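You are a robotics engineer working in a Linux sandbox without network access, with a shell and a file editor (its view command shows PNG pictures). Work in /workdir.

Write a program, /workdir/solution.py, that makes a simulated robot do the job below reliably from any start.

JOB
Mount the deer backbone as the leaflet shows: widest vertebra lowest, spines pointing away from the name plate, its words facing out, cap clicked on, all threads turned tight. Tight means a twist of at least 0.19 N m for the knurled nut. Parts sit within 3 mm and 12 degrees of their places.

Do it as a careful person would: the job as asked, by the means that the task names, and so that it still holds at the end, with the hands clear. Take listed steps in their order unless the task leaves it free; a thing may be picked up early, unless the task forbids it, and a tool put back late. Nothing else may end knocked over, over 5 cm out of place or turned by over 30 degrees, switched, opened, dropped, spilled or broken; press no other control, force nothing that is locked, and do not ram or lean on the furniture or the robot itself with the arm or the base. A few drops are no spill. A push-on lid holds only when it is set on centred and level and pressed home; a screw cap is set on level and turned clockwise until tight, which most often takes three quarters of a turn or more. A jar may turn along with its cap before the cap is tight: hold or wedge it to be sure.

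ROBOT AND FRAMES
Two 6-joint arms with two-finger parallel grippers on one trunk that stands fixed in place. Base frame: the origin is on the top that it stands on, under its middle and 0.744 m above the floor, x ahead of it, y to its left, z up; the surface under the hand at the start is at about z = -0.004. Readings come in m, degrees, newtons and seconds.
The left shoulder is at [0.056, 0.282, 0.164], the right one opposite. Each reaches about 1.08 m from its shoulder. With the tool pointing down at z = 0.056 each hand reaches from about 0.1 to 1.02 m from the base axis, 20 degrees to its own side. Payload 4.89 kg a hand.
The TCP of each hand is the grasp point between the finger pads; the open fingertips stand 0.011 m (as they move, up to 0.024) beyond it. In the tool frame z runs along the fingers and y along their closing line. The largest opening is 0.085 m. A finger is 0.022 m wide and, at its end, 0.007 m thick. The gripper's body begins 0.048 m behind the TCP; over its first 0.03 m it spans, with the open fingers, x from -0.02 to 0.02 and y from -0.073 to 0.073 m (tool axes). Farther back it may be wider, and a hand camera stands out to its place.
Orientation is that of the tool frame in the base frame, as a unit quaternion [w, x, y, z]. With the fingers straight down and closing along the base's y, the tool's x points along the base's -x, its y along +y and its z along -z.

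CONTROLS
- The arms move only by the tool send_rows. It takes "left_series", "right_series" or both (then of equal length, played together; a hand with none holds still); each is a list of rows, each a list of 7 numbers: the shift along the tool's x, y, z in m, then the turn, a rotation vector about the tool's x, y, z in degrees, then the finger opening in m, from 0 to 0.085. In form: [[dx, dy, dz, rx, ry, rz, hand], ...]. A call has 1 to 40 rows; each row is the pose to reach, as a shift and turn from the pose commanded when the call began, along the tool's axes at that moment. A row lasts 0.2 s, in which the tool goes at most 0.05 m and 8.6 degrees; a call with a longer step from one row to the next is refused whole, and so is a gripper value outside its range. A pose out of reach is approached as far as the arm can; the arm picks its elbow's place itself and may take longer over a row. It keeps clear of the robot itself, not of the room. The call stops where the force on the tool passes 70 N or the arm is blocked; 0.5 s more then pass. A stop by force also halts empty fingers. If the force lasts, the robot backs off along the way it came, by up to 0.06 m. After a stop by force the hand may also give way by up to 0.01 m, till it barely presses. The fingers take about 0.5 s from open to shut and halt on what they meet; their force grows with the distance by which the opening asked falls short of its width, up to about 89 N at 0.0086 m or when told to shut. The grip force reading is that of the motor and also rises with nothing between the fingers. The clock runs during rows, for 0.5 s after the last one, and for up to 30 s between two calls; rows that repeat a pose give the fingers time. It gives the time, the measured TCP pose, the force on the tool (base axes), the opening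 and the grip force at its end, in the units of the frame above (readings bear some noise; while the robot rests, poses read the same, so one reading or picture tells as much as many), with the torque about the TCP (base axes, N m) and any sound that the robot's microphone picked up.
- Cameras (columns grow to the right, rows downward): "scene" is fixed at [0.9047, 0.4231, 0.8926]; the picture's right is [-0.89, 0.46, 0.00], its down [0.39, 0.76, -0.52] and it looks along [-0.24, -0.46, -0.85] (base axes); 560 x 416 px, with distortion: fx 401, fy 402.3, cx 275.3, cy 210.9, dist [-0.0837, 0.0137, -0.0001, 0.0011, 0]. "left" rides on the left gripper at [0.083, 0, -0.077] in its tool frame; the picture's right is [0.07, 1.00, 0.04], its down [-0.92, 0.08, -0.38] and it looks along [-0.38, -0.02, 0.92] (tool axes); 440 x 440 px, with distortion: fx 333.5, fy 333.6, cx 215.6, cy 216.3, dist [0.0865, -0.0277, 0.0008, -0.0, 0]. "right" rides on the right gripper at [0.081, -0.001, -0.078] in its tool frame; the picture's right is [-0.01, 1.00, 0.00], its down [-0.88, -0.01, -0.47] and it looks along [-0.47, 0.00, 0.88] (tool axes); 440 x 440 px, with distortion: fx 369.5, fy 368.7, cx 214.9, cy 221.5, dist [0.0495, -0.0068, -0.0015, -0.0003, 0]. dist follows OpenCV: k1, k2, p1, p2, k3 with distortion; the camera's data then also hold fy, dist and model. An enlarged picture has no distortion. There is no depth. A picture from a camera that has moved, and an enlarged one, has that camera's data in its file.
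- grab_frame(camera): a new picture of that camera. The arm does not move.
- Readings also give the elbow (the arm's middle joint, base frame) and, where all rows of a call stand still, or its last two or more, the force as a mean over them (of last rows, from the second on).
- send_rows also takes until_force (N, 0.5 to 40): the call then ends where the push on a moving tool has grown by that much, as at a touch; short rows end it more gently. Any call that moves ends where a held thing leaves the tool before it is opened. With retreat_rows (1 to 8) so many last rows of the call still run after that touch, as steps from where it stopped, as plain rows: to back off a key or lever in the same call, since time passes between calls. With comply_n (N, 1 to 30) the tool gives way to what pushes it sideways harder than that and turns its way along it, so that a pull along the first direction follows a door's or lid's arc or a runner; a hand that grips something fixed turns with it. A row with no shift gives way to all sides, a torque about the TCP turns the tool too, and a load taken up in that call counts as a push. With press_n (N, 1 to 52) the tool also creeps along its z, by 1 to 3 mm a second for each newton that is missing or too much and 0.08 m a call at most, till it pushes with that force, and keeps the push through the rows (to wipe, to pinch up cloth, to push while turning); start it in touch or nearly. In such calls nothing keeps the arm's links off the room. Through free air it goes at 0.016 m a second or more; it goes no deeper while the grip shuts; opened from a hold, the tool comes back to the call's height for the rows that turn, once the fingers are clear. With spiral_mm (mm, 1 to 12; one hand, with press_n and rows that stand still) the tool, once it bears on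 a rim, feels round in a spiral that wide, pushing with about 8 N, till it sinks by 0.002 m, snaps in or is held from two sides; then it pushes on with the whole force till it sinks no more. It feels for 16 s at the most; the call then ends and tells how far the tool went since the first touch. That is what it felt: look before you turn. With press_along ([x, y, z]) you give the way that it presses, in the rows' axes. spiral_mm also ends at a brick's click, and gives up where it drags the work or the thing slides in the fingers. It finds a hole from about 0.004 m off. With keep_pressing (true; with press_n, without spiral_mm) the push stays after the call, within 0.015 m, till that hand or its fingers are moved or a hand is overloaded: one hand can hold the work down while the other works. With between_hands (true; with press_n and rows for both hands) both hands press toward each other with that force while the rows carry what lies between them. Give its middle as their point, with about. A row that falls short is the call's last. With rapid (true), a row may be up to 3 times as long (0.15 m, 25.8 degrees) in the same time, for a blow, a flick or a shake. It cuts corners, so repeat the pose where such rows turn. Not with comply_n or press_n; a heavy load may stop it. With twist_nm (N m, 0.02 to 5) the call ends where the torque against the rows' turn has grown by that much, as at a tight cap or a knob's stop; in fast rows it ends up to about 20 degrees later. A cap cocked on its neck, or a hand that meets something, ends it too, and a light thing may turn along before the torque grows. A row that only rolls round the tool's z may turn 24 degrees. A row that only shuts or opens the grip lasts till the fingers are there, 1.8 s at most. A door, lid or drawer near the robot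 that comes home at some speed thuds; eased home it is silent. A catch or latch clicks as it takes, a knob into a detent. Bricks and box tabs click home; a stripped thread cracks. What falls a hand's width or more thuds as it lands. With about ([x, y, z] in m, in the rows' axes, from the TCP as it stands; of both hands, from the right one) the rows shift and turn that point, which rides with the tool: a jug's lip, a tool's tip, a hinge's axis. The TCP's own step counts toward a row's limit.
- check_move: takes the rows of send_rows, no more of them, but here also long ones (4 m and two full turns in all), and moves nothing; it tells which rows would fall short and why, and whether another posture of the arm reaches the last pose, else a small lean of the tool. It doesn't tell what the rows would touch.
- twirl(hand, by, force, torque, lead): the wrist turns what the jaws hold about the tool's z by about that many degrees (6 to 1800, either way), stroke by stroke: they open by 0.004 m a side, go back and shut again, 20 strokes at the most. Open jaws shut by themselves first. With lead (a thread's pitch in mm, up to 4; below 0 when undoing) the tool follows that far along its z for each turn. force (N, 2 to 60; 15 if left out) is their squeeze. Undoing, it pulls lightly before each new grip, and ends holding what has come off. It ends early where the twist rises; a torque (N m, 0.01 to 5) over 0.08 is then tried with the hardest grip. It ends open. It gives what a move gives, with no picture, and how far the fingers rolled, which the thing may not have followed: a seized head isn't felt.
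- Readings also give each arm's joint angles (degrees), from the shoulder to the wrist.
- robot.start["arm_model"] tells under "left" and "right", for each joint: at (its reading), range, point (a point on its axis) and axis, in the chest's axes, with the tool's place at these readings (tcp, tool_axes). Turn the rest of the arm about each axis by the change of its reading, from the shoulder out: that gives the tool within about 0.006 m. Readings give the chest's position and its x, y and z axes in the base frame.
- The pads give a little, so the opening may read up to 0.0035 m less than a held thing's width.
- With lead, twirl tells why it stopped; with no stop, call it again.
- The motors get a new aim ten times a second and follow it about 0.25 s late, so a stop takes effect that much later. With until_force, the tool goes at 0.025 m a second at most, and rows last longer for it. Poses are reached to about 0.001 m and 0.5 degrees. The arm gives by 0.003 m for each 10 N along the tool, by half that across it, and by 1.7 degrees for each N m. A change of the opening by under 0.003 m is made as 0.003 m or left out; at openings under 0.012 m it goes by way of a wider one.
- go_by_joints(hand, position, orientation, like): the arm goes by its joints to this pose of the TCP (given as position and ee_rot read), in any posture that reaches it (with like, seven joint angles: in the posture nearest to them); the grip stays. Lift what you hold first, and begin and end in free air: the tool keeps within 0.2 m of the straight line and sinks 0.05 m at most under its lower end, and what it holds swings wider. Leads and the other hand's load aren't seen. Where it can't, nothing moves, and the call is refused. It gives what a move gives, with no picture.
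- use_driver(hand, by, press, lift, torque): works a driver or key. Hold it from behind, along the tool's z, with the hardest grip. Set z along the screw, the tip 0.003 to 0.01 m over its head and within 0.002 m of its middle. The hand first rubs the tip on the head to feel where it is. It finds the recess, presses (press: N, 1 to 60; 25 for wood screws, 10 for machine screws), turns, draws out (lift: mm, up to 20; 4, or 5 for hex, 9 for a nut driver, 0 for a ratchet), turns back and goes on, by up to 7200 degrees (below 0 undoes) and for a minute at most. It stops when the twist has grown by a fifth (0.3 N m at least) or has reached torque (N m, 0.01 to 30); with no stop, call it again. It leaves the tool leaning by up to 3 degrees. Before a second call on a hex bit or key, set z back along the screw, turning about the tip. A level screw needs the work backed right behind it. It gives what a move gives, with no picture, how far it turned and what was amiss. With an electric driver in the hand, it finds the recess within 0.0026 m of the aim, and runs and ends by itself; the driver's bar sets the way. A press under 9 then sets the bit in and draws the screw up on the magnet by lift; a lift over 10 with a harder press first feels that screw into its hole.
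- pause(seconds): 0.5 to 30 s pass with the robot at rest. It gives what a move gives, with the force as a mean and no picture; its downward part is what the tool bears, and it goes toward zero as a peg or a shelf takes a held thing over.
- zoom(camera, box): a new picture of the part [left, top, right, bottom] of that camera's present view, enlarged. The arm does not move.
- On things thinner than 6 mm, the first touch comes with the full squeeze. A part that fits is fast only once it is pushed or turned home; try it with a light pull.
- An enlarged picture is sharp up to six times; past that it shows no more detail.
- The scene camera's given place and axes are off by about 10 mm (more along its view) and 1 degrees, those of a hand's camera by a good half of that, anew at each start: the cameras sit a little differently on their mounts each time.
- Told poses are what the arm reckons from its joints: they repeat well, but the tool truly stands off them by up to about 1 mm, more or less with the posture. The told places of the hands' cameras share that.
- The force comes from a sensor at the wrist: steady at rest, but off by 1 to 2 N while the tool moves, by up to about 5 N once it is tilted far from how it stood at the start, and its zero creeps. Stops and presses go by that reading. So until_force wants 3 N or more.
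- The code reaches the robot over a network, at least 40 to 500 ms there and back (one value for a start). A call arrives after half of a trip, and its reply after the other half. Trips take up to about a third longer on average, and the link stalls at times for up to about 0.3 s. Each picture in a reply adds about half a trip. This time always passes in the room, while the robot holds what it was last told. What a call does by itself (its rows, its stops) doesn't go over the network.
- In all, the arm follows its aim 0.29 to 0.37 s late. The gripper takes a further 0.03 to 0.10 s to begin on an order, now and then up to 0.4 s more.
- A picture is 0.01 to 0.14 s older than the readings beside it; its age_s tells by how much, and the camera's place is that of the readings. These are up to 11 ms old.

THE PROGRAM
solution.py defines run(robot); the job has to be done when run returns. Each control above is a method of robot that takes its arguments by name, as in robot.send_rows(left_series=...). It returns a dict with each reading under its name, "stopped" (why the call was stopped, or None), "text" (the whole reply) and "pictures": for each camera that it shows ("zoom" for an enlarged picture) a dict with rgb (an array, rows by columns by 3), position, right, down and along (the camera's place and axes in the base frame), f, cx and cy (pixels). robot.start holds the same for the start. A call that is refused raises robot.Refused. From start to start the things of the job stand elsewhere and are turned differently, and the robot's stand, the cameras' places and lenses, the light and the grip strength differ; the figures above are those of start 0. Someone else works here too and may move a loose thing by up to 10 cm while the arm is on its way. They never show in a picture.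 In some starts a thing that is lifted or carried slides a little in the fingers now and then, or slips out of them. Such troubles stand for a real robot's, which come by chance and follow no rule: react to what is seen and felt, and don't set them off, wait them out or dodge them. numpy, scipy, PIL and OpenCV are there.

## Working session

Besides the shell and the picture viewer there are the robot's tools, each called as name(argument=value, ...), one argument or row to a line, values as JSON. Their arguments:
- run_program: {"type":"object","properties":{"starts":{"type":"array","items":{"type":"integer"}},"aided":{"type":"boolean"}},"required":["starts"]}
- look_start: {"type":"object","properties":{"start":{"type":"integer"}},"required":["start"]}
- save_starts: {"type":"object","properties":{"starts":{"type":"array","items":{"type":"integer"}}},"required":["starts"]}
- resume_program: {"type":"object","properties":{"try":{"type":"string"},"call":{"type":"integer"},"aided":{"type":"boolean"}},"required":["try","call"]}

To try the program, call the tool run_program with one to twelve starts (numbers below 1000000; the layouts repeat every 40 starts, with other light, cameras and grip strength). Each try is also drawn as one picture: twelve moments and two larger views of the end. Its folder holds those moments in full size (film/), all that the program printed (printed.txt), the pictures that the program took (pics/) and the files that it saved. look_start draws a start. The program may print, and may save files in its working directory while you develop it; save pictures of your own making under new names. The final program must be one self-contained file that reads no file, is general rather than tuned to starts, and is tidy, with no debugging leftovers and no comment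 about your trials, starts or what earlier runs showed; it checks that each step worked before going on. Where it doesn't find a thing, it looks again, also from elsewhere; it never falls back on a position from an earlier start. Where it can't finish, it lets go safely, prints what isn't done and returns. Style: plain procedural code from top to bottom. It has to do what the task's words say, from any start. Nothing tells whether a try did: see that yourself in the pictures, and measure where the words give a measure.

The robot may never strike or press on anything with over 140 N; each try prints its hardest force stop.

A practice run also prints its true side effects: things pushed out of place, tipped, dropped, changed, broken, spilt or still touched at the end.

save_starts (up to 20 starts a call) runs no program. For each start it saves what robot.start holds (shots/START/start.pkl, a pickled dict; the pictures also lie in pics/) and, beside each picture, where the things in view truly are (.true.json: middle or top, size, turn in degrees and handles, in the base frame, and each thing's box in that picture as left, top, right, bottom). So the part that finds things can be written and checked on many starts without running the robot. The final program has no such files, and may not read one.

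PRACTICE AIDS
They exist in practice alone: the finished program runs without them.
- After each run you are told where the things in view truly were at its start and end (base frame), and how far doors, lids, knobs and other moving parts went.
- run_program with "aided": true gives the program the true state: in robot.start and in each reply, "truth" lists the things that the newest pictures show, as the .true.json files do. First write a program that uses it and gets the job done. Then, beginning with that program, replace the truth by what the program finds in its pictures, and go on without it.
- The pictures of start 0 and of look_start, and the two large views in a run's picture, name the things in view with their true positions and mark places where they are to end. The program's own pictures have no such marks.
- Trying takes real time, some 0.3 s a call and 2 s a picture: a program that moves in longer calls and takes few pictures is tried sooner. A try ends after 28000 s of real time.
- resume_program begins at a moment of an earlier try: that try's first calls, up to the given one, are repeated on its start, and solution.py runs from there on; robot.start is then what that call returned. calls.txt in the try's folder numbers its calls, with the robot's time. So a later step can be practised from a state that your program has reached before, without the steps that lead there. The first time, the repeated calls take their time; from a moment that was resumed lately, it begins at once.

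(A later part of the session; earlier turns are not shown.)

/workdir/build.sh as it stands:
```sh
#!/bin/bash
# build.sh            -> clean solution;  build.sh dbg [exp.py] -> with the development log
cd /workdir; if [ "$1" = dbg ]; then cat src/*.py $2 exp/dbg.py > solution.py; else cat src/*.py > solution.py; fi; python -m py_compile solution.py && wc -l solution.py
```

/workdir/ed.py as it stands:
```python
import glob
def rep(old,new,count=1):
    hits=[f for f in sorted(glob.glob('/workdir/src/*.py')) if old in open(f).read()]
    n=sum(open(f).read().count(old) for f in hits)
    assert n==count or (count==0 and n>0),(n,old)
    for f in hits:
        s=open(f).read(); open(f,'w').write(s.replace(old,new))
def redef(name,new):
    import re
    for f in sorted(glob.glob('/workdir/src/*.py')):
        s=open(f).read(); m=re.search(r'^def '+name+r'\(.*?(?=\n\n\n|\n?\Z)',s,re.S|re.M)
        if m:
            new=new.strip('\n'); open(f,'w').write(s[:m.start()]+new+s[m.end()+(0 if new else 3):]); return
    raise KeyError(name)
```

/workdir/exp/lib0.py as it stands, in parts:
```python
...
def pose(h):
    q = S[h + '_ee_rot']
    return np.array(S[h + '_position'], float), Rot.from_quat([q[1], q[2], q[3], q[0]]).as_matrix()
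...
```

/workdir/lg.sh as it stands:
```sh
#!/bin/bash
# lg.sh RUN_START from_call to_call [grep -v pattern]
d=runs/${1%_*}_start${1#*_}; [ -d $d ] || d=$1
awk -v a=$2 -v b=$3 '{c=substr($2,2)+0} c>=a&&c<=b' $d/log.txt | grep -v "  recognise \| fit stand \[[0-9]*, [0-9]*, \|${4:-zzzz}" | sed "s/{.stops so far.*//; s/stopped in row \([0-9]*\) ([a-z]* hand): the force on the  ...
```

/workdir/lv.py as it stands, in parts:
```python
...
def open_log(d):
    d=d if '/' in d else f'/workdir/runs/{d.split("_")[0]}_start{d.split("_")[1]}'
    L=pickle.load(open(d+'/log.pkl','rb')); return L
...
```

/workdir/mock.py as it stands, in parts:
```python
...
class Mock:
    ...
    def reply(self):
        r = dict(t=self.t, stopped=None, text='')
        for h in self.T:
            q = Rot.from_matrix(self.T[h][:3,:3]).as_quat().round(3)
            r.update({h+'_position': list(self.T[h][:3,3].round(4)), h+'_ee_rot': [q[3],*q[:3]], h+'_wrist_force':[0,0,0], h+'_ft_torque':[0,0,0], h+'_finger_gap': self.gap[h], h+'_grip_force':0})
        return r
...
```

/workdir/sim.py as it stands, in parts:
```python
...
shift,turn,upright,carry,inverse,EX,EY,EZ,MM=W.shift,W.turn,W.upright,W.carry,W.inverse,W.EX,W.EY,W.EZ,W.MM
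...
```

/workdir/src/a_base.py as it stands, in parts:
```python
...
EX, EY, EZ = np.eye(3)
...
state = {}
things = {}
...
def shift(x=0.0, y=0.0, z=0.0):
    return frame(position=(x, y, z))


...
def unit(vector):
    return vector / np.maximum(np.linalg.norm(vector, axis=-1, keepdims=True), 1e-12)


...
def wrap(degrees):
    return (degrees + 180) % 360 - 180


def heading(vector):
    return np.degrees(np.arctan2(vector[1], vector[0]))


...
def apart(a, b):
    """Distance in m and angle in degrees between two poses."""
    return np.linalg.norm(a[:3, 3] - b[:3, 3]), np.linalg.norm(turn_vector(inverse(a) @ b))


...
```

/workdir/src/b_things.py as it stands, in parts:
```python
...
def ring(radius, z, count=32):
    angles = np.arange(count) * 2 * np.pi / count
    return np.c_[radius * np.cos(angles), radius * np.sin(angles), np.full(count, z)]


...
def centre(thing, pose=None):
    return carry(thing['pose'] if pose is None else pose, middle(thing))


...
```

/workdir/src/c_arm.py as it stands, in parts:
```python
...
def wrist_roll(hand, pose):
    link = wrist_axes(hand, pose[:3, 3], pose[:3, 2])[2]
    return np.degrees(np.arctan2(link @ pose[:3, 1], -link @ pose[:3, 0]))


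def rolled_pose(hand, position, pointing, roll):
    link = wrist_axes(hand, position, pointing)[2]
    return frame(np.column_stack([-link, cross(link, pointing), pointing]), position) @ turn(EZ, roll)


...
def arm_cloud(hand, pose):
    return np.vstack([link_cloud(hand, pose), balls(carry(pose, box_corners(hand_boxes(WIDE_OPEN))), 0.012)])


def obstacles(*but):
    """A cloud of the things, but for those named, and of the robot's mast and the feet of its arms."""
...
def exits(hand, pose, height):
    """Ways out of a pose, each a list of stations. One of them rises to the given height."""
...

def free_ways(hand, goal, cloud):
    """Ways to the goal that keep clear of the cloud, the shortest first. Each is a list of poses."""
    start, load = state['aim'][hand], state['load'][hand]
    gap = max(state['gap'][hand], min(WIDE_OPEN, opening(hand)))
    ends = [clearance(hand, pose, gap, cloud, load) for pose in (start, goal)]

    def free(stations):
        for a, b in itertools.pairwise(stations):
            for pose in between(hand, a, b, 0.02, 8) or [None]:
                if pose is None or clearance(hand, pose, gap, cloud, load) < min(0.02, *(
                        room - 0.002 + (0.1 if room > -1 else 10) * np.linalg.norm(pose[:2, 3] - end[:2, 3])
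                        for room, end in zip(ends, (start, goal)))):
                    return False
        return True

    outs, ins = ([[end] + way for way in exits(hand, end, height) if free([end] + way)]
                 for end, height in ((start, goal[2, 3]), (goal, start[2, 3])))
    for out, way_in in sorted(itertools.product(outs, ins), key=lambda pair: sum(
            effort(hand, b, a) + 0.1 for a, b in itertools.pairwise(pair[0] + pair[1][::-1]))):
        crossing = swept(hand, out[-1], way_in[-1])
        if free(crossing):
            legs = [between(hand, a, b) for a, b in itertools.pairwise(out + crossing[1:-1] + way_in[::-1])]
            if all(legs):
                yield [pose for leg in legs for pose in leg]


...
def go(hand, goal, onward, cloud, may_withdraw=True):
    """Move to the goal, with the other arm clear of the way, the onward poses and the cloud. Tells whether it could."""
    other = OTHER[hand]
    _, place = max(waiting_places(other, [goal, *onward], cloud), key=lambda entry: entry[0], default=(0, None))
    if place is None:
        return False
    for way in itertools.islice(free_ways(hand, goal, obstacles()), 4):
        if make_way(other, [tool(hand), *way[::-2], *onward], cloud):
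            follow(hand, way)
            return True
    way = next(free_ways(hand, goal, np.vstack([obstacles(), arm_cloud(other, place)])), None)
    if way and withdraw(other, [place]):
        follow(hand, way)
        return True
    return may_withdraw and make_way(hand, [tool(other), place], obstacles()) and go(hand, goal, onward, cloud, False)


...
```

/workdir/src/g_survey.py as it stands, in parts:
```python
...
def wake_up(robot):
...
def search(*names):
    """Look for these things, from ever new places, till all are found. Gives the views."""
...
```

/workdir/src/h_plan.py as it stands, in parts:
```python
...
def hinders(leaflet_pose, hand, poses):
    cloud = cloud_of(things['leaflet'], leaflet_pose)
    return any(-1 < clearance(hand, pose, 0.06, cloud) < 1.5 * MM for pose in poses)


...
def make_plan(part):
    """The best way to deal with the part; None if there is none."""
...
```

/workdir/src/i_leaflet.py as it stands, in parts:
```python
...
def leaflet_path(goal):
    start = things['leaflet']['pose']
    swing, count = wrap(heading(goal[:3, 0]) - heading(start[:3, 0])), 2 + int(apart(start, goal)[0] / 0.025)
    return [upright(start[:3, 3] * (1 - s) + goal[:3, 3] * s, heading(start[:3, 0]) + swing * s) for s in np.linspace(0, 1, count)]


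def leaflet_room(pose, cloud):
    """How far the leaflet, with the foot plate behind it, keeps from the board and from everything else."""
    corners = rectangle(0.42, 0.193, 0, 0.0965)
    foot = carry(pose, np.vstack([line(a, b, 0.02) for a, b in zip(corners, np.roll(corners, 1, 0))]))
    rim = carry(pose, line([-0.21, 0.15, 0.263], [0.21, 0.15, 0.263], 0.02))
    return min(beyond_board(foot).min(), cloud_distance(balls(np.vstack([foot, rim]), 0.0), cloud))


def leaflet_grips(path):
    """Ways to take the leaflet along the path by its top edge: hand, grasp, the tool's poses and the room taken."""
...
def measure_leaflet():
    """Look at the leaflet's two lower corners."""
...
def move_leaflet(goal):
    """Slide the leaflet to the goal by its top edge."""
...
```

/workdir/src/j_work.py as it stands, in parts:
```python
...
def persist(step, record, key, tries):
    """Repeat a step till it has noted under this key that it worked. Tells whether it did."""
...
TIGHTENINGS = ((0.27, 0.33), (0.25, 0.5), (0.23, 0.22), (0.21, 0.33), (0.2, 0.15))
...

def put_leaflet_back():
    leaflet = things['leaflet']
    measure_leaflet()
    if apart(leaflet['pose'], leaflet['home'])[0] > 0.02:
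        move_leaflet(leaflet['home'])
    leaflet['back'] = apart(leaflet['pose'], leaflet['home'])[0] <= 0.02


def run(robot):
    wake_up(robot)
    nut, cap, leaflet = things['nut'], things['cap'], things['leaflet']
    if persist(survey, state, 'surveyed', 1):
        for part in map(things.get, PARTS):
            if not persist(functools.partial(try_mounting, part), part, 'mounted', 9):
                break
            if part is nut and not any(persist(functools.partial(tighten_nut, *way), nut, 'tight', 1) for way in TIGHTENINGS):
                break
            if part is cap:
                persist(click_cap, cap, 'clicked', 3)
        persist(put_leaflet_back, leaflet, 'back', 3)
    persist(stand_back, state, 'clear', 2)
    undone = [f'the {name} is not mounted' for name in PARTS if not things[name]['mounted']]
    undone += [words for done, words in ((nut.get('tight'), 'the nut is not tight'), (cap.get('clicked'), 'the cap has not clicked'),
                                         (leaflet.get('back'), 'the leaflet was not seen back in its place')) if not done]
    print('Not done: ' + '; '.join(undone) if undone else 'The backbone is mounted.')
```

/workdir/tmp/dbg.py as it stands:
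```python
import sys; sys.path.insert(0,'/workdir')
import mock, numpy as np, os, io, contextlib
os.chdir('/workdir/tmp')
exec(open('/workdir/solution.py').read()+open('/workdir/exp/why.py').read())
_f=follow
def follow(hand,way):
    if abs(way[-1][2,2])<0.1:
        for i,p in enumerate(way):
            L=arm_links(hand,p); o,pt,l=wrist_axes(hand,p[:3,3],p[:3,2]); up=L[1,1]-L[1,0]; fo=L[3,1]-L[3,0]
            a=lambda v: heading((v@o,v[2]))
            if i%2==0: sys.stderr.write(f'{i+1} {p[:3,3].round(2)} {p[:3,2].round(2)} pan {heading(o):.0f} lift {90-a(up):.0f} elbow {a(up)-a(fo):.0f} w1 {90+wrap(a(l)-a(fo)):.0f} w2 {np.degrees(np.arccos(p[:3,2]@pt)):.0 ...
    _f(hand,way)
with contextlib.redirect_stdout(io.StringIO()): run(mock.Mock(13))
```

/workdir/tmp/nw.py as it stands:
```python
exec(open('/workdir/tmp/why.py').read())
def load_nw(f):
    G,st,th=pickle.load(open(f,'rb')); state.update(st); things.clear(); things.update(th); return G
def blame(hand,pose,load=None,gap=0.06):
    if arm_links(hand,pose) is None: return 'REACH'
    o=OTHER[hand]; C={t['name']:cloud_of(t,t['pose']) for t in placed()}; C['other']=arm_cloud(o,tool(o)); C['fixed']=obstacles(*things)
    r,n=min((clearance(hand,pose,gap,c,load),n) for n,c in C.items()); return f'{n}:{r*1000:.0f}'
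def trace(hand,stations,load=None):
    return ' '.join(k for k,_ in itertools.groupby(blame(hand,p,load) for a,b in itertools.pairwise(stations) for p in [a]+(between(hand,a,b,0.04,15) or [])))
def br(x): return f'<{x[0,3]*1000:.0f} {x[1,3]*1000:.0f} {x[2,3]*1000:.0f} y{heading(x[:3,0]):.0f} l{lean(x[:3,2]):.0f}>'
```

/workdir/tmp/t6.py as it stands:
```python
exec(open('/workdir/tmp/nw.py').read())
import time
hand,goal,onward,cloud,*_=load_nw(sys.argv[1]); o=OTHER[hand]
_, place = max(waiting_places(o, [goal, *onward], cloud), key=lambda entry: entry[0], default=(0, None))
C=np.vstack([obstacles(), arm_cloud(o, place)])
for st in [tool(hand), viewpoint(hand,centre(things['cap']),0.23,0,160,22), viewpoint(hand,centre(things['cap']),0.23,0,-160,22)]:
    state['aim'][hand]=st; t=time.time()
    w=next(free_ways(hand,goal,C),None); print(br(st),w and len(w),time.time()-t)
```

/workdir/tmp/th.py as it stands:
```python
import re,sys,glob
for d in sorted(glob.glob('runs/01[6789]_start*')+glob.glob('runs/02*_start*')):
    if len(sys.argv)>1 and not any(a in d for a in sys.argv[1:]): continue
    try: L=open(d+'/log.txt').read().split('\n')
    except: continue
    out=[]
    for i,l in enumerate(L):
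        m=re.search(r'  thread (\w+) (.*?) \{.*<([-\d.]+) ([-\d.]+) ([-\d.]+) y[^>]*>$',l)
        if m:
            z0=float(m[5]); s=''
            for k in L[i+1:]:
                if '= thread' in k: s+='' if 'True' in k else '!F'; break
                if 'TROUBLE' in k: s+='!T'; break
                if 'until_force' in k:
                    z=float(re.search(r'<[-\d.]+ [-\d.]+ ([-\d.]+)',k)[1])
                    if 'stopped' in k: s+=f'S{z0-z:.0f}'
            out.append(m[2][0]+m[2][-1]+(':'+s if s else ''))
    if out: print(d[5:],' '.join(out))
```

```bash
cd /workdir; sed -i "s/h+'_grip_force':0/h+'_grip_force':60/" mock.py; python - <<'E'
from ed import *
redef('exits','''def exits(hand, pose, height, thorough):
    """Ways out of a pose, each a list of stations. One of them rises to the given height."""
    roll, foot = wrist_roll(hand, pose), state['shoulder'][hand][:2]

    def raised(z, reach=0.78, pointing=pose[:3, 2], start=pose):
        outward = start[:2, 3] - foot
        place = foot + unit(outward) * min(reach, np.linalg.norm(outward))
        return rolled_pose(hand, np.r_[place, max(z, start[2, 3])], pointing, roll)

    top, back = state['board_z'] + 0.33, pose @ shift(z=-0.08)
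    drawn_in = raised(top + 0.08, 0.4, -EZ)
    ways = [[], [raised(height, 1)], [raised(top)], [raised(top + 0.08, 0.72)], [raised(top, pointing=-EZ)], [drawn_in],
            [raised(top), drawn_in], [back, raised(top, start=back)], [back, raised(top, pointing=-EZ, start=back)]]
    for offset in ring(0.1, 0.06, 6) if thorough else ():
        sidestep = raised(0, pointing=-EZ, start=shift(*offset) @ pose)
        ways += [[sidestep], [sidestep, raised(top, pointing=-EZ, start=sidestep)]]
    return ways
''')
rep("def free_ways(hand, goal, cloud):","def free_ways(hand, goal, cloud, thorough=False):")
rep("exits(hand, end, height)","exits(hand, end, height, thorough)")
rep("np.vstack([obstacles(), arm_cloud(other, place)])), None)","np.vstack([obstacles(), arm_cloud(other, place)]), True), None)")
E
sed -i 's/free_ways(hand,goal,C)/free_ways(hand,goal,C,True)/' tmp/t6.py
export OMP_NUM_THREADS=1; for n in 513 530; do python tmp/t6.py runs/018_start8/noway$n.pkl; done; for s in 102 125 139 113; do grep "move_leaflet <\|= find_leaflet" tmp/s$s/log.txt | cut -c1-100 | sed 's/  */ /g' | uniq -f2; done
```

```text
<178 -113 384 y155 l180> 29 0.8862302303314209
<278 196 146 y160 l158> 28 0.9027013778686523
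<279 225 146 y-160 l158> 22 0.8011338710784912
<356 -562 387 y97 l180> 38 2.054957628250122
<278 197 146 y160 l158> 28 0.8860619068145752
<279 225 146 y-160 l158> 22 0.8036990165710449
 62.6 c53 move_leaflet <388.6 -281.5 -4.0 y116.2 l0.0>
 744.5 c486 move_leaflet <453.9 -382.1 -4.0 y116.2 l0.0>
 818.8 c527 move_leaflet <311.5 -236.2 -4.0 y116.2 l0.0>
 63.4 c54 move_leaflet <388.6 -281.5 -4.0 y116.2 l0.0>
 426.7 c291 move_leaflet <453.9 -382.1 -4.0 y116.2 l0.0>
 857.0 c549 move_leaflet <311.5 -236.2 -4.0 y116.2 l0.0>
 129.5 c99 move_leaflet <366.8 -248.0 -4.0 y116.2 l0.0>
 268.5 c185 move_leaflet <432.1 -348.6 -4.0 y116.2 l0.0>
 449.5 c299 move_leaflet <420.4 -403.9 -4.0 y116.2 l0.0>
 849.1 c539 move_leaflet <311.5 -236.2 -4.0 y116.2 l0.0>
 714.4 c475 move_leaflet <349.5 275.6 -8.0 y74.5 l0.0>
```

```bash
cd /workdir; python - <<'E'
from ed import *
redef('put_leaflet_back','''def put_leaflet_back():
    """Slide the leaflet home, or as far toward it as one grip can."""
    leaflet = things['leaflet']
    measure_leaflet()
    if apart(leaflet['pose'], leaflet['home'])[0] > 0.02:
        stops = leaflet_path(leaflet['home'])[:0:-1]
        move_leaflet(next((stop for stop in stops if any(leaflet_grips(leaflet_path(stop)))), stops[0]))
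    leaflet['back'] = apart(leaflet['pose'], leaflet['home'])[0] <= 0.02
''')
rep("persist(put_leaflet_back, leaflet, 'back', 3)","persist(put_leaflet_back, leaflet, 'back', 5)")
E
cat > exp/e19.py <<'E'


def run(robot):
    global has_clicked
    wake_up(robot)
    nut, cap = things['nut'], things['cap']
    if persist(survey, state, 'surveyed', 1) and persist(functools.partial(try_mounting, nut), nut, 'mounted', 4):
        print('tight', [persist(functools.partial(tighten_nut, *way), nut, 'tight', 1) for way in TIGHTENINGS[:3] if not nut.get('tight')])
        if persist(functools.partial(try_mounting, cap), cap, 'mounted', 5):
            print('click', persist(click_cap, cap, 'clicked', 1))
            state['heard'] = ''
            print('again', persist(click_cap, cap, 'clicked', 1))
E
cat > tmp/t7.py <<'E'
exec(open('/workdir/tmp/nw.py').read())
import glob
for s in sys.argv[1:]:
    f=sorted(glob.glob(f'/workdir/tmp/s{s}/noway*.pkl'))[0]; load_nw(f)
    part=things['name plate']; part['movable']=['leaflet']; plan=make_plan(part)
    leaflet, board, cloud = things['leaflet'], things['board']['pose'], obstacles('leaflet')
    print(s,plan['hand'],plan['cost'],[br(p) for p in plan['poses']],br(leaflet['pose']),br(leaflet['home']))
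    yaw = heading(leaflet['home'][:3, 0]); yaws = yaw, yaw + wrap(2 * (heading(board[:3, 0]) - yaw)) / 2
    least = min(0.01, leaflet_room(leaflet['pose'], cloud) - 2 * MM)
    for y in (-0.06,-0.04,-0.02,0,0.02,0.04,0.06,0.08):
        row=''
        for x in np.arange(-0.32,0.33,0.04):
            pose = upright(carry(upright(leaflet['home'][:3, 3], yaws[1]), [x, y, 0]), yaws[1])
            row+='r' if leaflet_room(pose, cloud) <= 0.012 else 'h' if hinders(pose, plan['hand'], plan['poses']) else 'p' if not all(leaflet_room(step, cloud) > least for step in leaflet_path(pose)) else 'g' if not any(leaflet_grips(leaflet_path(pose))) else '#'
        print(f'{y:5}',row)
E
export OMP_NUM_THREADS=1; OR=1 timeout 500 python sim.py 8 | tail -4 & timeout 500 python tmp/t7.py 116 120; wait
```

```text
116 right 3.45527787052181 ['<563 81 35 y169 l155>', '<563 81 95 y169 l155>', '<316 134 55 y-174 l155>', '<311 133 85 y-174 l155>'] <299 -3 -9 y93 l0> <261 -45 -9 y95 l0>
-0.06 rrrrrrrrrrrrrrrrr
-0.04 rrrrrrrhhhhhhrrrr
-0.02 rrrrrrrhhhhhhrrrr
    0 rrrrrrrrrrrrrrrrr
 0.02 rrrrrrrrrrrrrrrrr
 0.04 rrrrrrrrrrrrrrrrr
 0.06 rrrrrrrrrrrrrrrrr
 0.08 rrrrrrrrrrrrrrrrr
120 right 3.1409407294976313 ['<183 73 44 y-180 l155>', '<183 73 104 y-180 l155>', '<317 -121 65 y-113 l155>', '<315 -126 95 y-113 l155>'] <228 -172 0 y134 l0> <228 -172 0 y134 l0>
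-0.06 rrrrrrrrrrrrrrrrr
-0.04 rrrrrrrrrrrrrrrrr
-0.02 hrrrrrrrrrrrrrrrr
    0 hrrrrrrrrrrrrhppp
 0.02 rrrrrrrrrrrrrrrrr
 0.04 rrrrrrrrrrrrrrrrr
 0.06 rrrrrrrrrrrrrrrrr
 0.08 rrrrrrrrrrrrrrrrr
  SIM leaflet at [0. 0.]
The backbone is mounted.
t 816.5000000000008 calls 513 views 179 cpu 43
START 8 sim time 817 calls 334 pics 179 cpu 41.9 on 14 leaflet [0. 0.]
```

```bash
cd /workdir; ./build.sh dbg exp/e19.py
```

```text
2122 solution.py
```

run_program(
  starts=[11,48,55,14,7],
  aided=true,
)

```text
start 11: the program ran to its end; ended at 397 s after 255 calls; force stops 0; side effects: none; picture: runs/019_start11/film.png
truly, at the start (base frame, m): slate specimen stand middle [0.548, -0.047, 0.123], turned 94.0 degrees; loin vertebra middle [0.521, -0.468, 0.014], turned 20.0 degrees; cork disc middle [0.653, 0.13, 0.014], turned -95.0 degrees; loin vertebra middle [0.435, -0.228, 0.018], turned 22.0 degrees; cork disc middle [0.654, 0.192, 0.014], turned -69.0 degrees; loin vertebra middle [0.536, -0.245, 0.017], turned -118.0 degrees; cork disc middle [0.657, 0.253, 0.014], turned -85.0 degrees; loin vertebra middle [0.642, -0.301, 0.017], turned 140.0 degrees; cork disc middle [0.589, 0.13, 0.014], turned -102.0 degrees; loin vertebra middle [0.476, -0.347, 0.016], turned -112.0 degrees; cork disc middle [0.595, 0.194, 0.014], turned 90.0 degrees; loin vertebra middle [0.676, -0.091, 0.016], turned -28.0 degrees; name plate middle [0.672, 0.05, 0.019], turned -84.0 degrees; knurled nut middle [0.516, 0.051, 0.011], turned 71.0 degrees; acorn cap middle [0.552, 0.306, 0.011], turned 136.0 degrees; backbone project board middle [0.546, -0.075, 0.004], turned 88.0 degrees
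truly, at the end (base frame, m): slate specimen stand middle [0.549, -0.047, 0.123], turned -4.0 degrees; loin vertebra middle [0.521, -0.468, 0.014], turned 20.0 degrees; cork disc middle [0.653, 0.13, 0.014], turned -95.0 degrees; loin vertebra middle [0.435, -0.228, 0.018], turned 22.0 degrees; cork disc middle [0.654, 0.192, 0.014], turned -69.0 degrees; loin vertebra middle [0.536, -0.245, 0.017], turned -118.0 degrees; cork disc middle [0.657, 0.253, 0.014], turned -85.0 degrees; loin vertebra middle [0.642, -0.301, 0.017], turned 140.0 degrees; cork disc middle [0.589, 0.13, 0.014], turned -102.0 degrees; loin vertebra middle [0.476, -0.347, 0.016], turned -112.0 degrees; cork disc middle [0.595, 0.194, 0.014], turned 90.0 degrees; loin vertebra middle [0.676, -0.092, 0.016], turned -28.0 degrees; name plate middle [0.672, 0.05, 0.019], turned -84.0 degrees; knurled nut middle [0.549, -0.047, 0.222], turned -135.0 degrees; acorn cap middle [0.549, -0.047, 0.243], turned 154.0 degrees; backbone project board middle [0.546, -0.075, 0.004], turned 88.0 degrees
Trouble: the nut is not where it was
tight [False, True]
click True
again True
t 396.4 calls 255 views 85 cpu 60

start 48: the program ran to its end; ended at 514 s after 310 calls; force stops 0; side effects: none; picture: runs/019_start48/film.png
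truly, at the start (base frame, m): slate specimen stand middle [0.279, 0.072, 0.124], turned 60.0 degrees; loin vertebra middle [0.586, -0.303, 0.019], turned -47.0 degrees; cork disc middle [0.442, 0.172, 0.015], turned 101.0 degrees; loin vertebra middle [0.656, -0.122, 0.019], turned 17.0 degrees; cork disc middle [0.41, 0.224, 0.015], turned -59.0 degrees; loin vertebra middle [0.541, -0.141, 0.018], turned 10.0 degrees; cork disc middle [0.378, 0.275, 0.015], turned -26.0 degrees; loin vertebra middle [0.73, -0.306, 0.018], turned 130.0 degrees; cork disc middle [0.384, 0.139, 0.015], turned -45.0 degrees; loin vertebra middle [0.405, -0.143, 0.017], turned -34.0 degrees; cork disc middle [0.349, 0.188, 0.015], turned -59.0 degrees; loin vertebra middle [0.449, -0.261, 0.017], turned -78.0 degrees; name plate middle [0.476, 0.074, 0.02], turned -48.0 degrees; knurled nut middle [0.418, 0.322, 0.003], turned -97.0 degrees; acorn cap middle [0.24, 0.212, 0.012], turned 68.0 degrees; backbone project board middle [0.467, -0.056, 0.005], turned 123.0 degrees
truly, at the end (base frame, m): slate specimen stand middle [0.28, 0.071, 0.124], turned 55.0 degrees; loin vertebra middle [0.586, -0.303, 0.019], turned -47.0 degrees; cork disc middle [0.442, 0.172, 0.015], turned 101.0 degrees; loin vertebra middle [0.656, -0.122, 0.019], turned 17.0 degrees; cork disc middle [0.41, 0.224, 0.015], turned -59.0 degrees; loin vertebra middle [0.541, -0.141, 0.018], turned 10.0 degrees; cork disc middle [0.379, 0.275, 0.015], turned -26.0 degrees; loin vertebra middle [0.73, -0.306, 0.018], turned 130.0 degrees; cork disc middle [0.384, 0.139, 0.015], turned -45.0 degrees; loin vertebra middle [0.405, -0.143, 0.017], turned -34.0 degrees; cork disc middle [0.35, 0.188, 0.015],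 turned -59.0 degrees; loin vertebra middle [0.45, -0.261, 0.017], turned -78.0 degrees; name plate middle [0.476, 0.075, 0.02], turned -48.0 degrees; knurled nut middle [0.28, 0.071, 0.221], turned 33.0 degrees; acorn cap middle [0.28, 0.071, 0.242], turned -120.0 degrees; backbone project board middle [0.467, -0.056, 0.005], turned 123.0 degrees
tight [True]
Trouble: the arm fell short of its goal
click True
again True
t 513.7 calls 310 views 116 cpu 74

start 55: the program ran to its end; ended at 398 s after 235 calls; force stops 0; side effects: none; picture: runs/019_start55/film.png
truly, at the start (base frame, m): slate specimen stand middle [0.433, -0.049, 0.131], turned 80.0 degrees; loin vertebra middle [0.515, -0.481, 0.022], turned 36.0 degrees; cork disc middle [0.639, 0.117, 0.018], turned 88.0 degrees; loin vertebra middle [0.657, -0.024, 0.021], turned 125.0 degrees; cork disc middle [0.642, 0.178, 0.018], turned 75.0 degrees; loin vertebra middle [0.658, -0.397, 0.021], turned 18.0 degrees; cork disc middle [0.644, 0.241, 0.018], turned 86.0 degrees; loin vertebra middle [0.489, -0.253, 0.02], turned 81.0 degrees; cork disc middle [0.572, 0.119, 0.018], turned 88.0 degrees; loin vertebra middle [0.636, -0.291, 0.02], turned -105.0 degrees; cork disc middle [0.575, 0.178, 0.018], turned 95.0 degrees; loin vertebra middle [0.598, -0.054, 0.019], turned -158.0 degrees; name plate middle [0.621, 0.026, 0.023], turned -88.0 degrees; knurled nut middle [0.519, 0.155, 0.014], turned -164.0 degrees; acorn cap middle [0.559, 0.299, 0.014], turned -41.0 degrees; backbone project board middle [0.527, -0.098, 0.007], turned 88.0 degrees
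truly, at the end (base frame, m): slate specimen stand middle [0.432, -0.051, 0.131], turned 108.0 degrees; loin vertebra middle [0.516, -0.481, 0.022], turned 36.0 degrees; cork disc middle [0.639, 0.117, 0.018], turned 88.0 degrees; loin vertebra middle [0.657, -0.024, 0.021], turned 125.0 degrees; cork disc middle [0.642, 0.178, 0.018], turned 75.0 degrees; loin vertebra middle [0.658, -0.397, 0.021], turned 18.0 degrees; cork disc middle [0.644, 0.241, 0.018], turned 86.0 degrees; loin vertebra middle [0.489, -0.253, 0.02], turned 81.0 degrees; cork disc middle [0.572, 0.119, 0.018], turned 88.0 degrees; loin vertebra middle [0.636, -0.291, 0.02], turned -105.0 degrees; cork disc middle [0.575, 0.178, 0.018], turned 95.0 degrees; loin vertebra middle [0.598, -0.054, 0.019], turned -158.0 degrees; name plate middle [0.621, 0.026, 0.023], turned -88.0 degrees; knurled nut middle [0.432, -0.051, 0.234], turned 95.0 degrees; acorn cap middle [0.432, -0.051, 0.256], turned 151.0 degrees; backbone leaflet middle [0.196, -0.053, 0.131], turned 98.0 degrees
tight [True]
click True
again True
t 397.5 calls 235 views 91 cpu 72

start 14: the program ran to its end; ended at 437 s after 254 calls; force stops 0; side effects: none; picture: runs/019_start14/film.png
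truly, at the start (base frame, m): slate specimen stand middle [0.263, -0.025, 0.121], turned -75.0 degrees; loin vertebra middle [0.628, -0.128, 0.014], turned -170.0 degrees; cork disc middle [0.355, 0.202, 0.01], turned 114.0 degrees; loin vertebra middle [0.63, -0.272, 0.013], turned -59.0 degrees; cork disc middle [0.312, 0.249, 0.01], turned -64.0 degrees; loin vertebra middle [0.719, -0.167, 0.013], turned 37.0 degrees; cork disc middle [0.272, 0.297, 0.01], turned 135.0 degrees; loin vertebra middle [0.438, -0.205, 0.012], turned -82.0 degrees; cork disc middle [0.301, 0.157, 0.01], turned -67.0 degrees; loin vertebra middle [0.49, -0.325, 0.012], turned -75.0 degrees; cork disc middle [0.264, 0.206, 0.01], turned 116.0 degrees; loin vertebra middle [0.519, -0.021, 0.011], turned -77.0 degrees; name plate middle [0.421, 0.156, 0.015], turned -34.0 degrees; knurled nut middle [0.4, 0.016, 0.006], turned 113.0 degrees; acorn cap middle [0.217, 0.169, 0.006], turned -158.0 degrees; backbone project board middle [0.413, -0.027, -0.001], turned 131.0 degrees
truly, at the end (base frame, m): slate specimen stand middle [0.263, -0.025, 0.121], turned -86.0 degrees; loin vertebra middle [0.629, -0.128, 0.014], turned -170.0 degrees; cork disc middle [0.355, 0.202, 0.01], turned 113.0 degrees; loin vertebra middle [0.63, -0.272, 0.013], turned -59.0 degrees; cork disc middle [0.312, 0.249, 0.01], turned -64.0 degrees; loin vertebra middle [0.719, -0.167, 0.013], turned 37.0 degrees; cork disc middle [0.272, 0.296, 0.01], turned 135.0 degrees; loin vertebra middle [0.438, -0.205, 0.012], turned -82.0 degrees; cork disc middle [0.301, 0.157, 0.01], turned -67.0 degrees; loin vertebra middle [0.49, -0.325, 0.012], turned -75.0 degrees; cork disc middle [0.264, 0.206, 0.01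], turned 116.0 degrees; loin vertebra middle [0.52, -0.021, 0.011], turned -77.0 degrees; name plate middle [0.421, 0.156, 0.015], turned -34.0 degrees; knurled nut middle [0.263, -0.025, 0.222], turned 96.0 degrees; acorn cap middle [0.263, -0.025, 0.244], turned 109.0 degrees; backbone leaflet middle [0.147, -0.23, 0.123], turned 130.0 degrees
tight [True]
click True
again True
t 436.5 calls 254 views 84 cpu 51

start 7: the program ran to its end; ended at 338 s after 204 calls; force stops 0; side effects: none; picture: runs/019_start7/film.png
truly, at the start (base frame, m): slate specimen stand middle [0.386, -0.17, 0.134], turned 79.0 degrees; loin vertebra middle [0.382, -0.567, 0.023], turned 128.0 degrees; cork disc middle [0.609, 0.015, 0.019], turned 84.0 degrees; loin vertebra middle [0.619, -0.418, 0.023], turned -178.0 degrees; cork disc middle [0.614, 0.081, 0.019], turned -76.0 degrees; loin vertebra middle [0.399, -0.389, 0.022], turned 92.0 degrees; cork disc middle [0.616, 0.144, 0.019], turned 92.0 degrees; loin vertebra middle [0.586, -0.59, 0.022], turned -155.0 degrees; cork disc middle [0.546, 0.017, 0.019], turned -69.0 degrees; loin vertebra middle [0.632, -0.249, 0.021], turned -141.0 degrees; cork disc middle [0.545, 0.085, 0.019], turned -67.0 degrees; loin vertebra middle [0.354, -0.29, 0.021], turned 129.0 degrees; name plate middle [0.626, -0.065, 0.024], turned -78.0 degrees; knurled nut middle [0.632, -0.138, 0.015], turned -1.0 degrees; acorn cap middle [0.489, 0.14, 0.016], turned -67.0 degrees; backbone leaflet middle [0.188, -0.088, 0.132], turned 80.0 degrees
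truly, at the end (base frame, m): slate specimen stand middle [0.387, -0.17, 0.134], turned 73.0 degrees; loin vertebra middle [0.382, -0.567, 0.023], turned 128.0 degrees; cork disc middle [0.609, 0.015, 0.019], turned 84.0 degrees; loin vertebra middle [0.619, -0.418, 0.023], turned -178.0 degrees; cork disc middle [0.614, 0.081, 0.019], turned -76.0 degrees; loin vertebra middle [0.399, -0.389, 0.022], turned 92.0 degrees; cork disc middle [0.616, 0.144, 0.019], turned 92.0 degrees; loin vertebra middle [0.586, -0.591, 0.022], turned -155.0 degrees; cork disc middle [0.546, 0.017, 0.019], turned -69.0 degrees; loin vertebra middle [0.632, -0.249, 0.021], turned -141.0 degrees; cork disc middle [0.545, 0.084, 0.019], turned -67.0 degrees; loin vertebra middle [0.354, -0.29, 0.021], turned 129.0 degrees; name plate middle [0.626, -0.065, 0.024], turned -78.0 degrees; knurled nut middle [0.387, -0.17, 0.237], turned -146.0 degrees; acorn cap middle [0.387, -0.17, 0.26], turned 114.0 degrees; backbone leaflet middle [0.188, -0.088, 0.132], turned 80.0 degrees
tight [True]
click True
again True
t 337.8 calls 204 views 77 cpu 65
```

```bash
cd /workdir; cat > tq.sh <<'E'
#!/bin/bash
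# tq.sh RUN_START...: tightening and cap press traces
for r in "$@"; do d=runs/${r%_*}_start${r#*_}; echo "== $r"
python - $d <<'P'
import re,sys
mode=None; out=''
for l in open(sys.argv[1]+'/log.txt'):
    if re.search(r'\d +tighten_nut',l): mode='spin'; out+='\n T:'; n=0
    if re.search(r'\d +click_cap',l): mode='cap0'; out+='\n C:'
    if re.search(r' bear_down',l) and '=' not in l and mode in('spin','cap0'):
        out+=f' strokes {n} G{g} ' if mode=='spin' else ''; mode={'spin':'t','cap0':'c'}[mode]; p0=p
    if '= tighten' in l or '= click_cap' in l: mode=None
    q=re.search(r' \. [lr] (\d+) (.*?)<([-\d.]+) ([-\d.]+) ([-\d.]+).* G ([\d.]+) F \[(.*?)\] Q ([-\d.]+) (\w*)',l)
    if q:
        p=[float(q[k]) for k in (3,4,5)]; F=eval(q[7]); g=q[6]
        if mode=='spin' and 'twist' in l: n+=1
        if mode=='t' and q[1]=='3' and p[2]<p0[2]+3: out+=f'{p[2]-p0[2]:.1f}/{F[2]:.0f}/{q[8]} '
        if mode=='c' and q[1]=='1' and (F[2]>50 or q[9] or 28<F[2]<33): out+=f'({p[0]-p0[0]:.1f},{p[1]-p0[1]:.1f},{p[2]-p0[2]:.1f})F{F[0]:.0f},{F[1]:.0f},{F[2]:.0f}{q[9]} '
print(out[1:])
P
done
E
chmod +x tq.sh; ./tq.sh 019_11 019_48 019_55 019_14 019_7; python tmp/th.py 019; n=$(grep -m1 "fell short" runs/019_start48/log.txt | awk '{print $2}' | tr -d c); ./lg.sh 019_48 $((n-4)) $((n+2)) "fit\|recog"
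```

```text
== 019_11
 T: strokes 6 G29.4 -0.2/9/0.1 -0.2/8/0.12 -0.2/8/0.25 -0.4/6/0.25 -0.5/8/0.23 -0.6/7/0.24 -0.7/7/0.22 -1.1/8/0.25 -1.2/7/0.27 -1.2/7/0.24 -1.3/6/0.25 -1.4/6/0.21 -1.5/5/0.2 -1.5/5/0.16 -1.6/5/0.22 -1.7/6/0.26 -1.7/6/-0.12 
 T: strokes 1 G30.2 -0.2/14/0.12 -0.7/14/0.2 -1.5/11/0.29 -1.9/11/0.27 -1.9/11/-0.08 -1.3/-6/0.01 
 C:(0.2,-0.3,-1.4)F-2,1,13snap 
 C:(0.9,-0.3,-0.6)F-3,2,30 (1.7,-0.9,-1.0)F-3,2,54 
== 019_48
 T: strokes 8 G34.7 -0.1/13/0.1 -0.1/12/0.13 -0.1/13/0.37 -0.2/12/0.56 -0.2/12/0.07 
 C:(0.4,0.0,-1.4)F-1,-3,17snap 
 C:(0.7,1.0,-0.7)F-2,-5,30 (1.2,2.0,-0.8)F-4,-7,52 (1.3,2.0,-0.9)F-4,-5,57 
== 019_55
 T: strokes 9 G42.7 -0.2/13/0.23 -0.2/13/0.25 -0.5/13/0.37 -0.6/13/0.36 -0.6/10/0.06 -0.5/1/0.0 
 C:(0.1,-0.5,-1.6)F-2,1,18snap 
 C:(0.5,-0.5,-0.5)F-2,2,29 (1.3,-1.2,-0.9)F-4,3,50 (1.5,-1.2,-0.8)F-5,4,54 
== 019_14
 T: strokes 8 G82.8 0.0/19/0.18 0.1/18/0.39 0.1/19/0.44 0.1/19/0.1 0.0/0/0.07 
 C:(0.2,-0.6,-1.9)F-2,-0,30snap 
 C:(0.6,-1.0,-0.6)F-3,2,31 (1.1,-1.6,-1.0)F-4,5,55 
== 019_7
 T: strokes 6 G40.7 -0.1/13/0.17 -0.5/12/0.35 -0.7/12/0.32 -0.8/12/-0.04 -0.7/0/-0.04 
 C:(0.0,-0.5,-1.2)F1,-0,14snap 
 C:(0.3,-0.8,-0.4)F-1,3,31 (0.9,-1.3,-0.7)F-2,4,50 (1.1,-1.6,-0.8)F-3,6,54 (1.0,-1.5,-0.8)F-2,4,56 
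019_start11 nt cp
019_start14 nt cp:S2!F cp:S1!F cp:S1!F cp:S0!F cp
019_start48 nt cp:S2!F cp:S2!F cp:S1!F cp:S1!F cp
019_start55 nt cp
019_start7 nt cp
 334.4 c192 . r 4 {u4} <235.1 213.2 33.3 y-23.4 l145.3> g26.7/27.7 G 0.2 F [0.2, -0.6, 0.8] Q 0.01 
 334.4 c192 measure_hold right cap <-0.8 0.3 25.1 y90.1 l125.2>
 334.4 c193 = measure_hold <-0.3 0.1 24.7 y92.0 l125.3>
 335.9 c194 . r 1 <235.1 213.2 33.5 y-23.6 l145.4> g8.7/13.7 G 20.4 F [-0.2, -0.7, 0.7] Q 0.02 
 337.6 c195 . r 4 <233.7 210.5 93.1 y-23.5 l145.5> g8.7/13.7 G 20.4 F [0.2, -0.8, -0.1] Q 0.0 
 337.6 c195 = pick_up <-0.3 -0.0 24.7 y92.0 l125.3>
 337.6 c195 insert right cap {g} <-0.3 -0.0 24.7 y92.0 l125.3> 60
 337.6 c195 line_up right cap <-0.3 -0.0 24.7 y92.0 l125.3> 60
 340.3 c196 . l 7 <303.0 205.1 664.2 y-179.2 l179.8> g85.0/85.1 G 0.0 F [0.1, -0.3, 0.1] Q 0.0 {'left hand out of reach, approached as far as the arm can': 'row 4 (row 4: the arm would meet 
 340.3 c196 TROUBLE the arm fell short of its goal
 340.3 c196 TROUBLE the arm fell short of its goal
 340.3 c196 set_aside right cap {g}
 342.6 c197 . l 5 <177.1 113.5 664.2 y152.8 l179.8> g85.0/85.1 G 0.0 F [0.4, 0.2, 0.1] Q 0.0 
 344.0 c198 . r 3 <288.6 214.9 83.2 y-30.2 l145.1> g8.7/13.7 G 20.4 F [-0.3, -0.8, -0.1] Q 0.06 
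```

```bash
cd /workdir; grep "would meet" runs/019_start48/log.txt | sed 's/.*{//' | cut -c1-300;  ./lg.sh 019_48 176 196 "fit\|recog\|=\|u4\|measure" | grep " \. l"; cat > tmp/cz2.py <<'E'
exec(open('/workdir/lv.py').read().split("if __name__")[0])
for r in sys.argv[1:]:
    L=open_log(r); print(r)
    F=L['fits']
    for i,f in enumerate(F):
        v=L['views'][f['views'][0]]
        if f['thing']['kind'] in('cap','nut') and v['tag'] in('line_up/measure_hold','line_up/measure_nut') and not (i+1<len(F) and F[i+1]['views']==f['views']):
            state['scale']=v['scale']; k=f['thing']['kind']
            if k=='nut' and 'hold' in v['tag']: continue
            P=v['tool']@f['pose'] if k=='cap' else f['pose']; T=[t for t in v['truth'] if k in t['name']][0]
            print(' ',v['n'],k,'err',((centre(f['thing'],P)-T['centre'])*1000).round(1),'axis',np.degrees(P[:2,2]).round(1),'true tilt',T['tilt'],f['support'].round(2),'pointing',v['tool'][:3,2].round(2) if k=='cap' else '',end='\n' if k=='nut' else '')
E
python tmp/cz2.py 019_14 019_48 019_11 019_7 019_55 018_14 018_8 018_50 018_11
```

```text
'left hand out of reach, approached as far as the arm can': 'row 4 (row 4: the arm would meet the other arm; short by 0.013 m and 0.0 degrees)'}
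 308.0 c178 . l 8 <360.3 286.1 663.9 y-133.8 l179.9> g85.0/85.1 G 0.0 F [0.9, 0.4, -0.5] Q -0.01 
 313.1 c181 . l 9 <176.9 113.2 664.0 y-178.6 l179.8> g85.0/85.1 G 0.0 F [1.1, 0.3, 0.4] Q 0.01 
 340.3 c196 . l 7 <303.0 205.1 664.2 y-179.2 l179.8> g85.0/85.1 G 0.0 F [0.1, -0.3, 0.1] Q 0.0 {'left hand out of reach, approached as far as the arm can': 'row 4 (row 4: the arm would meet 
019_14
  65 cap err [ 0.5 -0.  -0.1] axis [ 0.  -0.2] true tilt 0 [0.78] pointing [ 0.21 -0.92 -0.34]  66 nut err [ 0.2 -0.1  0.5] axis [0. 0.] true tilt 0 [0.8] pointing 
  67 cap err [ 0.3 -0.6  0.4] axis [ 0.2 -0.1] true tilt 0 [0.71] pointing [ 0.19 -0.92 -0.34]  68 nut err [0.3 1.  0.6] axis [0. 0.] true tilt 0 [0.73] pointing 
  69 cap err [ 0.6 -0.6  0.9] axis [ 0.1 -0.3] true tilt 0 [0.71] pointing [ 0.13 -0.93 -0.34]  70 nut err [1.  0.3 0.5] axis [0. 0.] true tilt 0 [0.76] pointing 
  71 cap err [ 0.9 -0.7  0.8] axis [-0.2  0.1] true tilt 0 [0.7] pointing [ 0.1  -0.93 -0.34]  72 nut err [0.5 1.4 0.5] axis [0. 0.] true tilt 0 [0.76] pointing 
  73 cap err [ 0.8 -0.9  0.7] axis [-0.2 -0.3] true tilt 0 [0.7] pointing [ 0.1  -0.93 -0.35]  74 nut err [0.6 1.5 0.4] axis [0. 0.] true tilt 0 [0.76] pointing 
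019_48
  97 cap err [0.9 0.9 0.5] axis [-0.4  0.7] true tilt 1 [0.76] pointing [ 0.77  0.29 -0.56]  98 nut err [ 0.1 -0.6  0.1] axis [0. 0.] true tilt 0 [0.61] pointing 
  99 cap err [ 0.8  0.8 -0.3] axis [0.4 0.1] true tilt 1 [0.76] pointing [ 0.77  0.27 -0.57]  100 nut err [ 0.  -0.6 -0.1] axis [0. 0.] true tilt 0 [0.59] pointing 
  101 cap err [ 1.2  0.6 -0.4] axis [ 0.1 -0.2] true tilt 0 [0.76] pointing [ 0.77  0.29 -0.57]  102 nut err [ 0.1 -0.5 -0. ] axis [0. 0.] true tilt 0 [0.59] pointing 
  103 cap err [0.6 0.2 0.4] axis [-0.   0.1] true tilt 0 [0.75] pointing [ 0.78  0.28 -0.56]  104 nut err [ 0.1 -0.6  0.2] axis [0. 0.] true tilt 0 [0.6] pointing 
  105 cap err [ 1.2  0.4 -0.3] axis [ 0.  -0.2] true tilt 0 [0.75] pointing [ 0.79  0.24 -0.56]  106 nut err [-0.  -0.5 -0. ] axis [0. 0.] true tilt 0 [0.62] pointing 
019_11
  74 cap err [-0.2  0.2 -0.5] axis [ 0.5 -0.3] true tilt 0 [0.78] pointing [ 0.82 -0.57 -0.01]  75 nut err [-0.3  0.6 -0.7] axis [0. 0.] true tilt 0 [0.59] pointing 
019_7
  66 cap err [ 0.5  1.3 -0. ] axis [ 0.2 -1. ] true tilt 1 [0.7] pointing [ 0.16 -0.99 -0.01]  67 nut err [-0.4  1.1 -0. ] axis [0. 0.] true tilt 0 [0.59] pointing 
019_55
  80 cap err [-0.2  1.2 -0.6] axis [-0.1 -0.2] true tilt 0 [0.84] pointing [ 0.49 -0.87  0.01]  81 nut err [-0.   1.5 -0.6] axis [0. 0.] true tilt 0 [0.66] pointing 
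018_14
  179 cap err [ 0.7 -0.6  0.6] axis [-0.4  0.1] true tilt 0 [0.73] pointing [ 0.09 -0.94 -0.34]  180 nut err [ 1.4 -0.7  0.5] axis [0. 0.] true tilt 0 [0.72] pointing 
018_8
  203 cap err [-0.2 -0.5  1. ] axis [-2.  -1.3] true tilt 2 [0.79] pointing [-0.57  0.75 -0.33]  204 nut err [ 0.1 -1.7  0.7] axis [0. 0.] true tilt 0 [0.72] pointing 
  205 cap err [-0.2  0.1  0.5] axis [-0.2  0. ] true tilt 0 [0.76] pointing [-0.57  0.76 -0.33]  206 nut err [ 0.1 -2.   0.7] axis [0. 0.] true tilt 0 [0.74] pointing 
018_50
  230 cap err [-0.6 -0.2  0.4] axis [0.4 0.1] true tilt 0 [0.75] pointing [0.75 0.66 0.  ]  231 nut err [0.6 0.3 0.7] axis [0. 0.] true tilt 0 [0.6] pointing 
018_11
  190 cap err [-0.6  0.8 -0.6] axis [ 0.3 -0.5] true tilt 0 [0.8] pointing [ 0.8  -0.59 -0.  ]  191 nut err [ 0.9 -0.8 -0.3] axis [0. 0.] true tilt 0 [0.58] pointing 
```

```bash
cd /workdir; n=$(grep -m1 "torque grew" runs/019_start55/log.txt | awk '{print $2}' | tr -d c); ./lg.sh 019_55 $((n-3)) $((n+17)) "fit\|recog\|bear" | cut -c1-125; cat lv.py | head -40 | cut -c1-200
```

```text
 282.1 c152 . l 16 <432.6 -49.0 256.4 y-54.3 l179.9> g36.2/36.4 G 0.0 F [-1.3, 0.3, 0.3] Q -0.01 
 283.0 c153 . l 1 <432.7 -49.1 256.5 y-54.4 l179.7> g36.2/36.4 G 0.1 F [-1.0, 0.1, 0.4] Q -0.01 
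 284.1 c154 . l 1 <432.6 -49.2 256.4 y-54.4 l179.6> g22.2/27.2 G 20.7 F [-1.5, -0.1, 0.1] Q -0.01 
 290.6 c155 . l 16 {'twist_nm': 0.1} <432.6 -49.4 256.3 y-22.3 l180.0> g22.2/26.5 G 18.6 F [-0.4, 0.3, 0.8] Q -0.12 stopped i
 291.7 c156 . l 1 <432.6 -49.5 256.3 y-21.7 l180.0> g36.2/36.8 G 0.0 F [-0.6, -0.1, 1.0] Q 0.0 
 295.6 c157 . l 16 <432.5 -49.5 256.1 y-54.9 l180.0> g36.2/36.8 G 0.1 F [-0.8, 0.0, -0.6] Q 0.0 
 296.8 c158 . l 1 <432.8 -49.4 256.2 y-54.9 l180.0> g0.0/26.5 G 42.7 F [0.5, 0.3, 0.1] Q 0.0 
 297.7 c159 . l 1 <433.0 -49.3 256.1 y-54.9 l179.9> g0.0/26.5 G 42.5 F [0.8, 1.2, 4.1] Q 0.02 
 298.6 c160 . l 1 <433.1 -49.3 256.1 y-54.8 l179.9> g0.0/26.5 G 42.4 F [-0.8, 1.7, 8.8] Q 0.04 
 299.5 c161 . l 1 <433.0 -49.2 256.0 y-54.8 l179.9> g0.0/26.5 G 43.2 F [-1.8, 2.1, 13.1] Q 0.06 
 300.8 c162 . l 3 <433.1 -49.2 256.0 y-60.2 l179.7> g0.0/26.5 G 43.3 F [-1.3, 2.5, 13.2] Q 0.23 
 302.0 c163 . l 3 <433.2 -49.2 256.0 y-66.2 l179.8> g0.0/26.5 G 42.6 F [-2.3, 2.0, 12.6] Q 0.25 
 303.3 c164 . l 3 <432.2 -50.1 255.7 y-71.9 l179.6> g0.0/26.5 G 43.2 F [-2.4, 1.3, 13.1] Q 0.37 
 304.6 c165 . l 3 <432.5 -50.1 255.6 y-74.1 l179.7> g0.0/26.5 G 43.2 F [-2.5, 1.2, 13.0] Q 0.36 
 305.9 c166 . l 3 <432.5 -50.1 255.6 y-74.0 l179.6> g0.0/26.5 G 42.3 F [-1.5, -2.4, 10.5] Q 0.06 
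 307.2 c167 . l 3 <431.8 -49.8 255.7 y-74.2 l179.9> g0.0/26.5 G 42.5 F [0.1, -0.9, 0.6] Q 0.0 
 308.3 c168 . l 1 <432.6 -49.1 255.9 y-73.6 l179.9> g47.2/47.2 G 0.0 F [-0.8, 0.1, 0.1] Q -0.02 
 309.6 c169 . l 3 <432.6 -48.8 301.4 y-73.6 l179.9> g47.2/47.6 G 0.1 F [-0.1, 0.2, -0.3] Q -0.02 
 309.6 c169 measure_nut left
 309.6 c170 = measure_nut 0.0004
 309.6 c170 = tighten_nut None
 309.6 c170 try_mounting cap
 309.6 c170 search stand
 311.6 c171 . l 5 <427.8 -8.2 384.1 y-80.4 l158.2> g85.0/85.3 G 0.0 F [-1.9, -0.5, -0.1] Q 0.08 
 311.6 c172 scan view74 [0.4324, -0.0507, 0.0084] [stand]
# usage: lv.py DIR [views...] ; shows logged views with fitted outlines.  exec-able: defines open_log, use
import sys; sys.path.insert(0,'/workdir')
exec(open('/workdir/dev.py').read())
def open_log(d):
    d=d if '/' in d else f'/workdir/runs/{d.split("_")[0]}_start{d.split("_")[1]}'
    L=pickle.load(open(d+'/log.pkl','rb')); return L
def use(L,n):
    v=L['views'][n]; state.update(scale=v['scale'],correction=dict(v['correction']),board_z=v['board_z'],stand_z=v['stand_z']); things.clear(); things.update(v['things'])
    return dev_view(L,n)
def dev_view(L,n):
    v=L['views'][n]
    if 'rgb' not in v: v['rgb']=cv2.imdecode(v['png'],-1); develop(v)
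    return v
def pic(L,n,plain=False):
    v=use(L,n); F=[f for f in L['fits'] if n in f['views']]
    if F and F[-1]['by']=='calibrate': use(L,min(max(F[-1]['views'])+1,len(L['views'])-1))
    if F and F[-1]['by']=='measure_hold': v=dict(v,told=inverse(v['tool'])@v['told'])
    T=[(F[-1]['thing'],F[-1]['pose'])] if F else [(t,t['pose']) for t in L['views'][min(n+1,len(L['views'])-1)]['things'].values() if t['pose'] is not None]
    return (f"{n} {v['tag']}"+(f" {F[-1]['support'][F[-1]['views'].index(n)]:.2f}" if F else ''), v['rgb'] if plain else draw(v,T,150))
if __name__=='__main__':
    L=open_log(sys.argv[1]); ns=[]; plain='p' in sys.argv
    for a in sys.argv[2:]:
        if a=='p': continue
        ns+=list(range(int(a.split('-')[0]),int(a.split('-')[-1])+1)) if a[0].isdigit() else [v['n'] for v in L['views'] if a in v['tag']]
    ns=[n for n in ns if n<len(L['views'])]
    cols=1 if len(ns)==1 else 2 if len(ns) in (2,4) else 3 if len(ns)<7 else 4 if len(ns)<13 else 5
    show([pic(L,n,plain) for n in ns],cols,{1:2,2:1.2,3:1,4:0.8,5:0.65}[cols])
```

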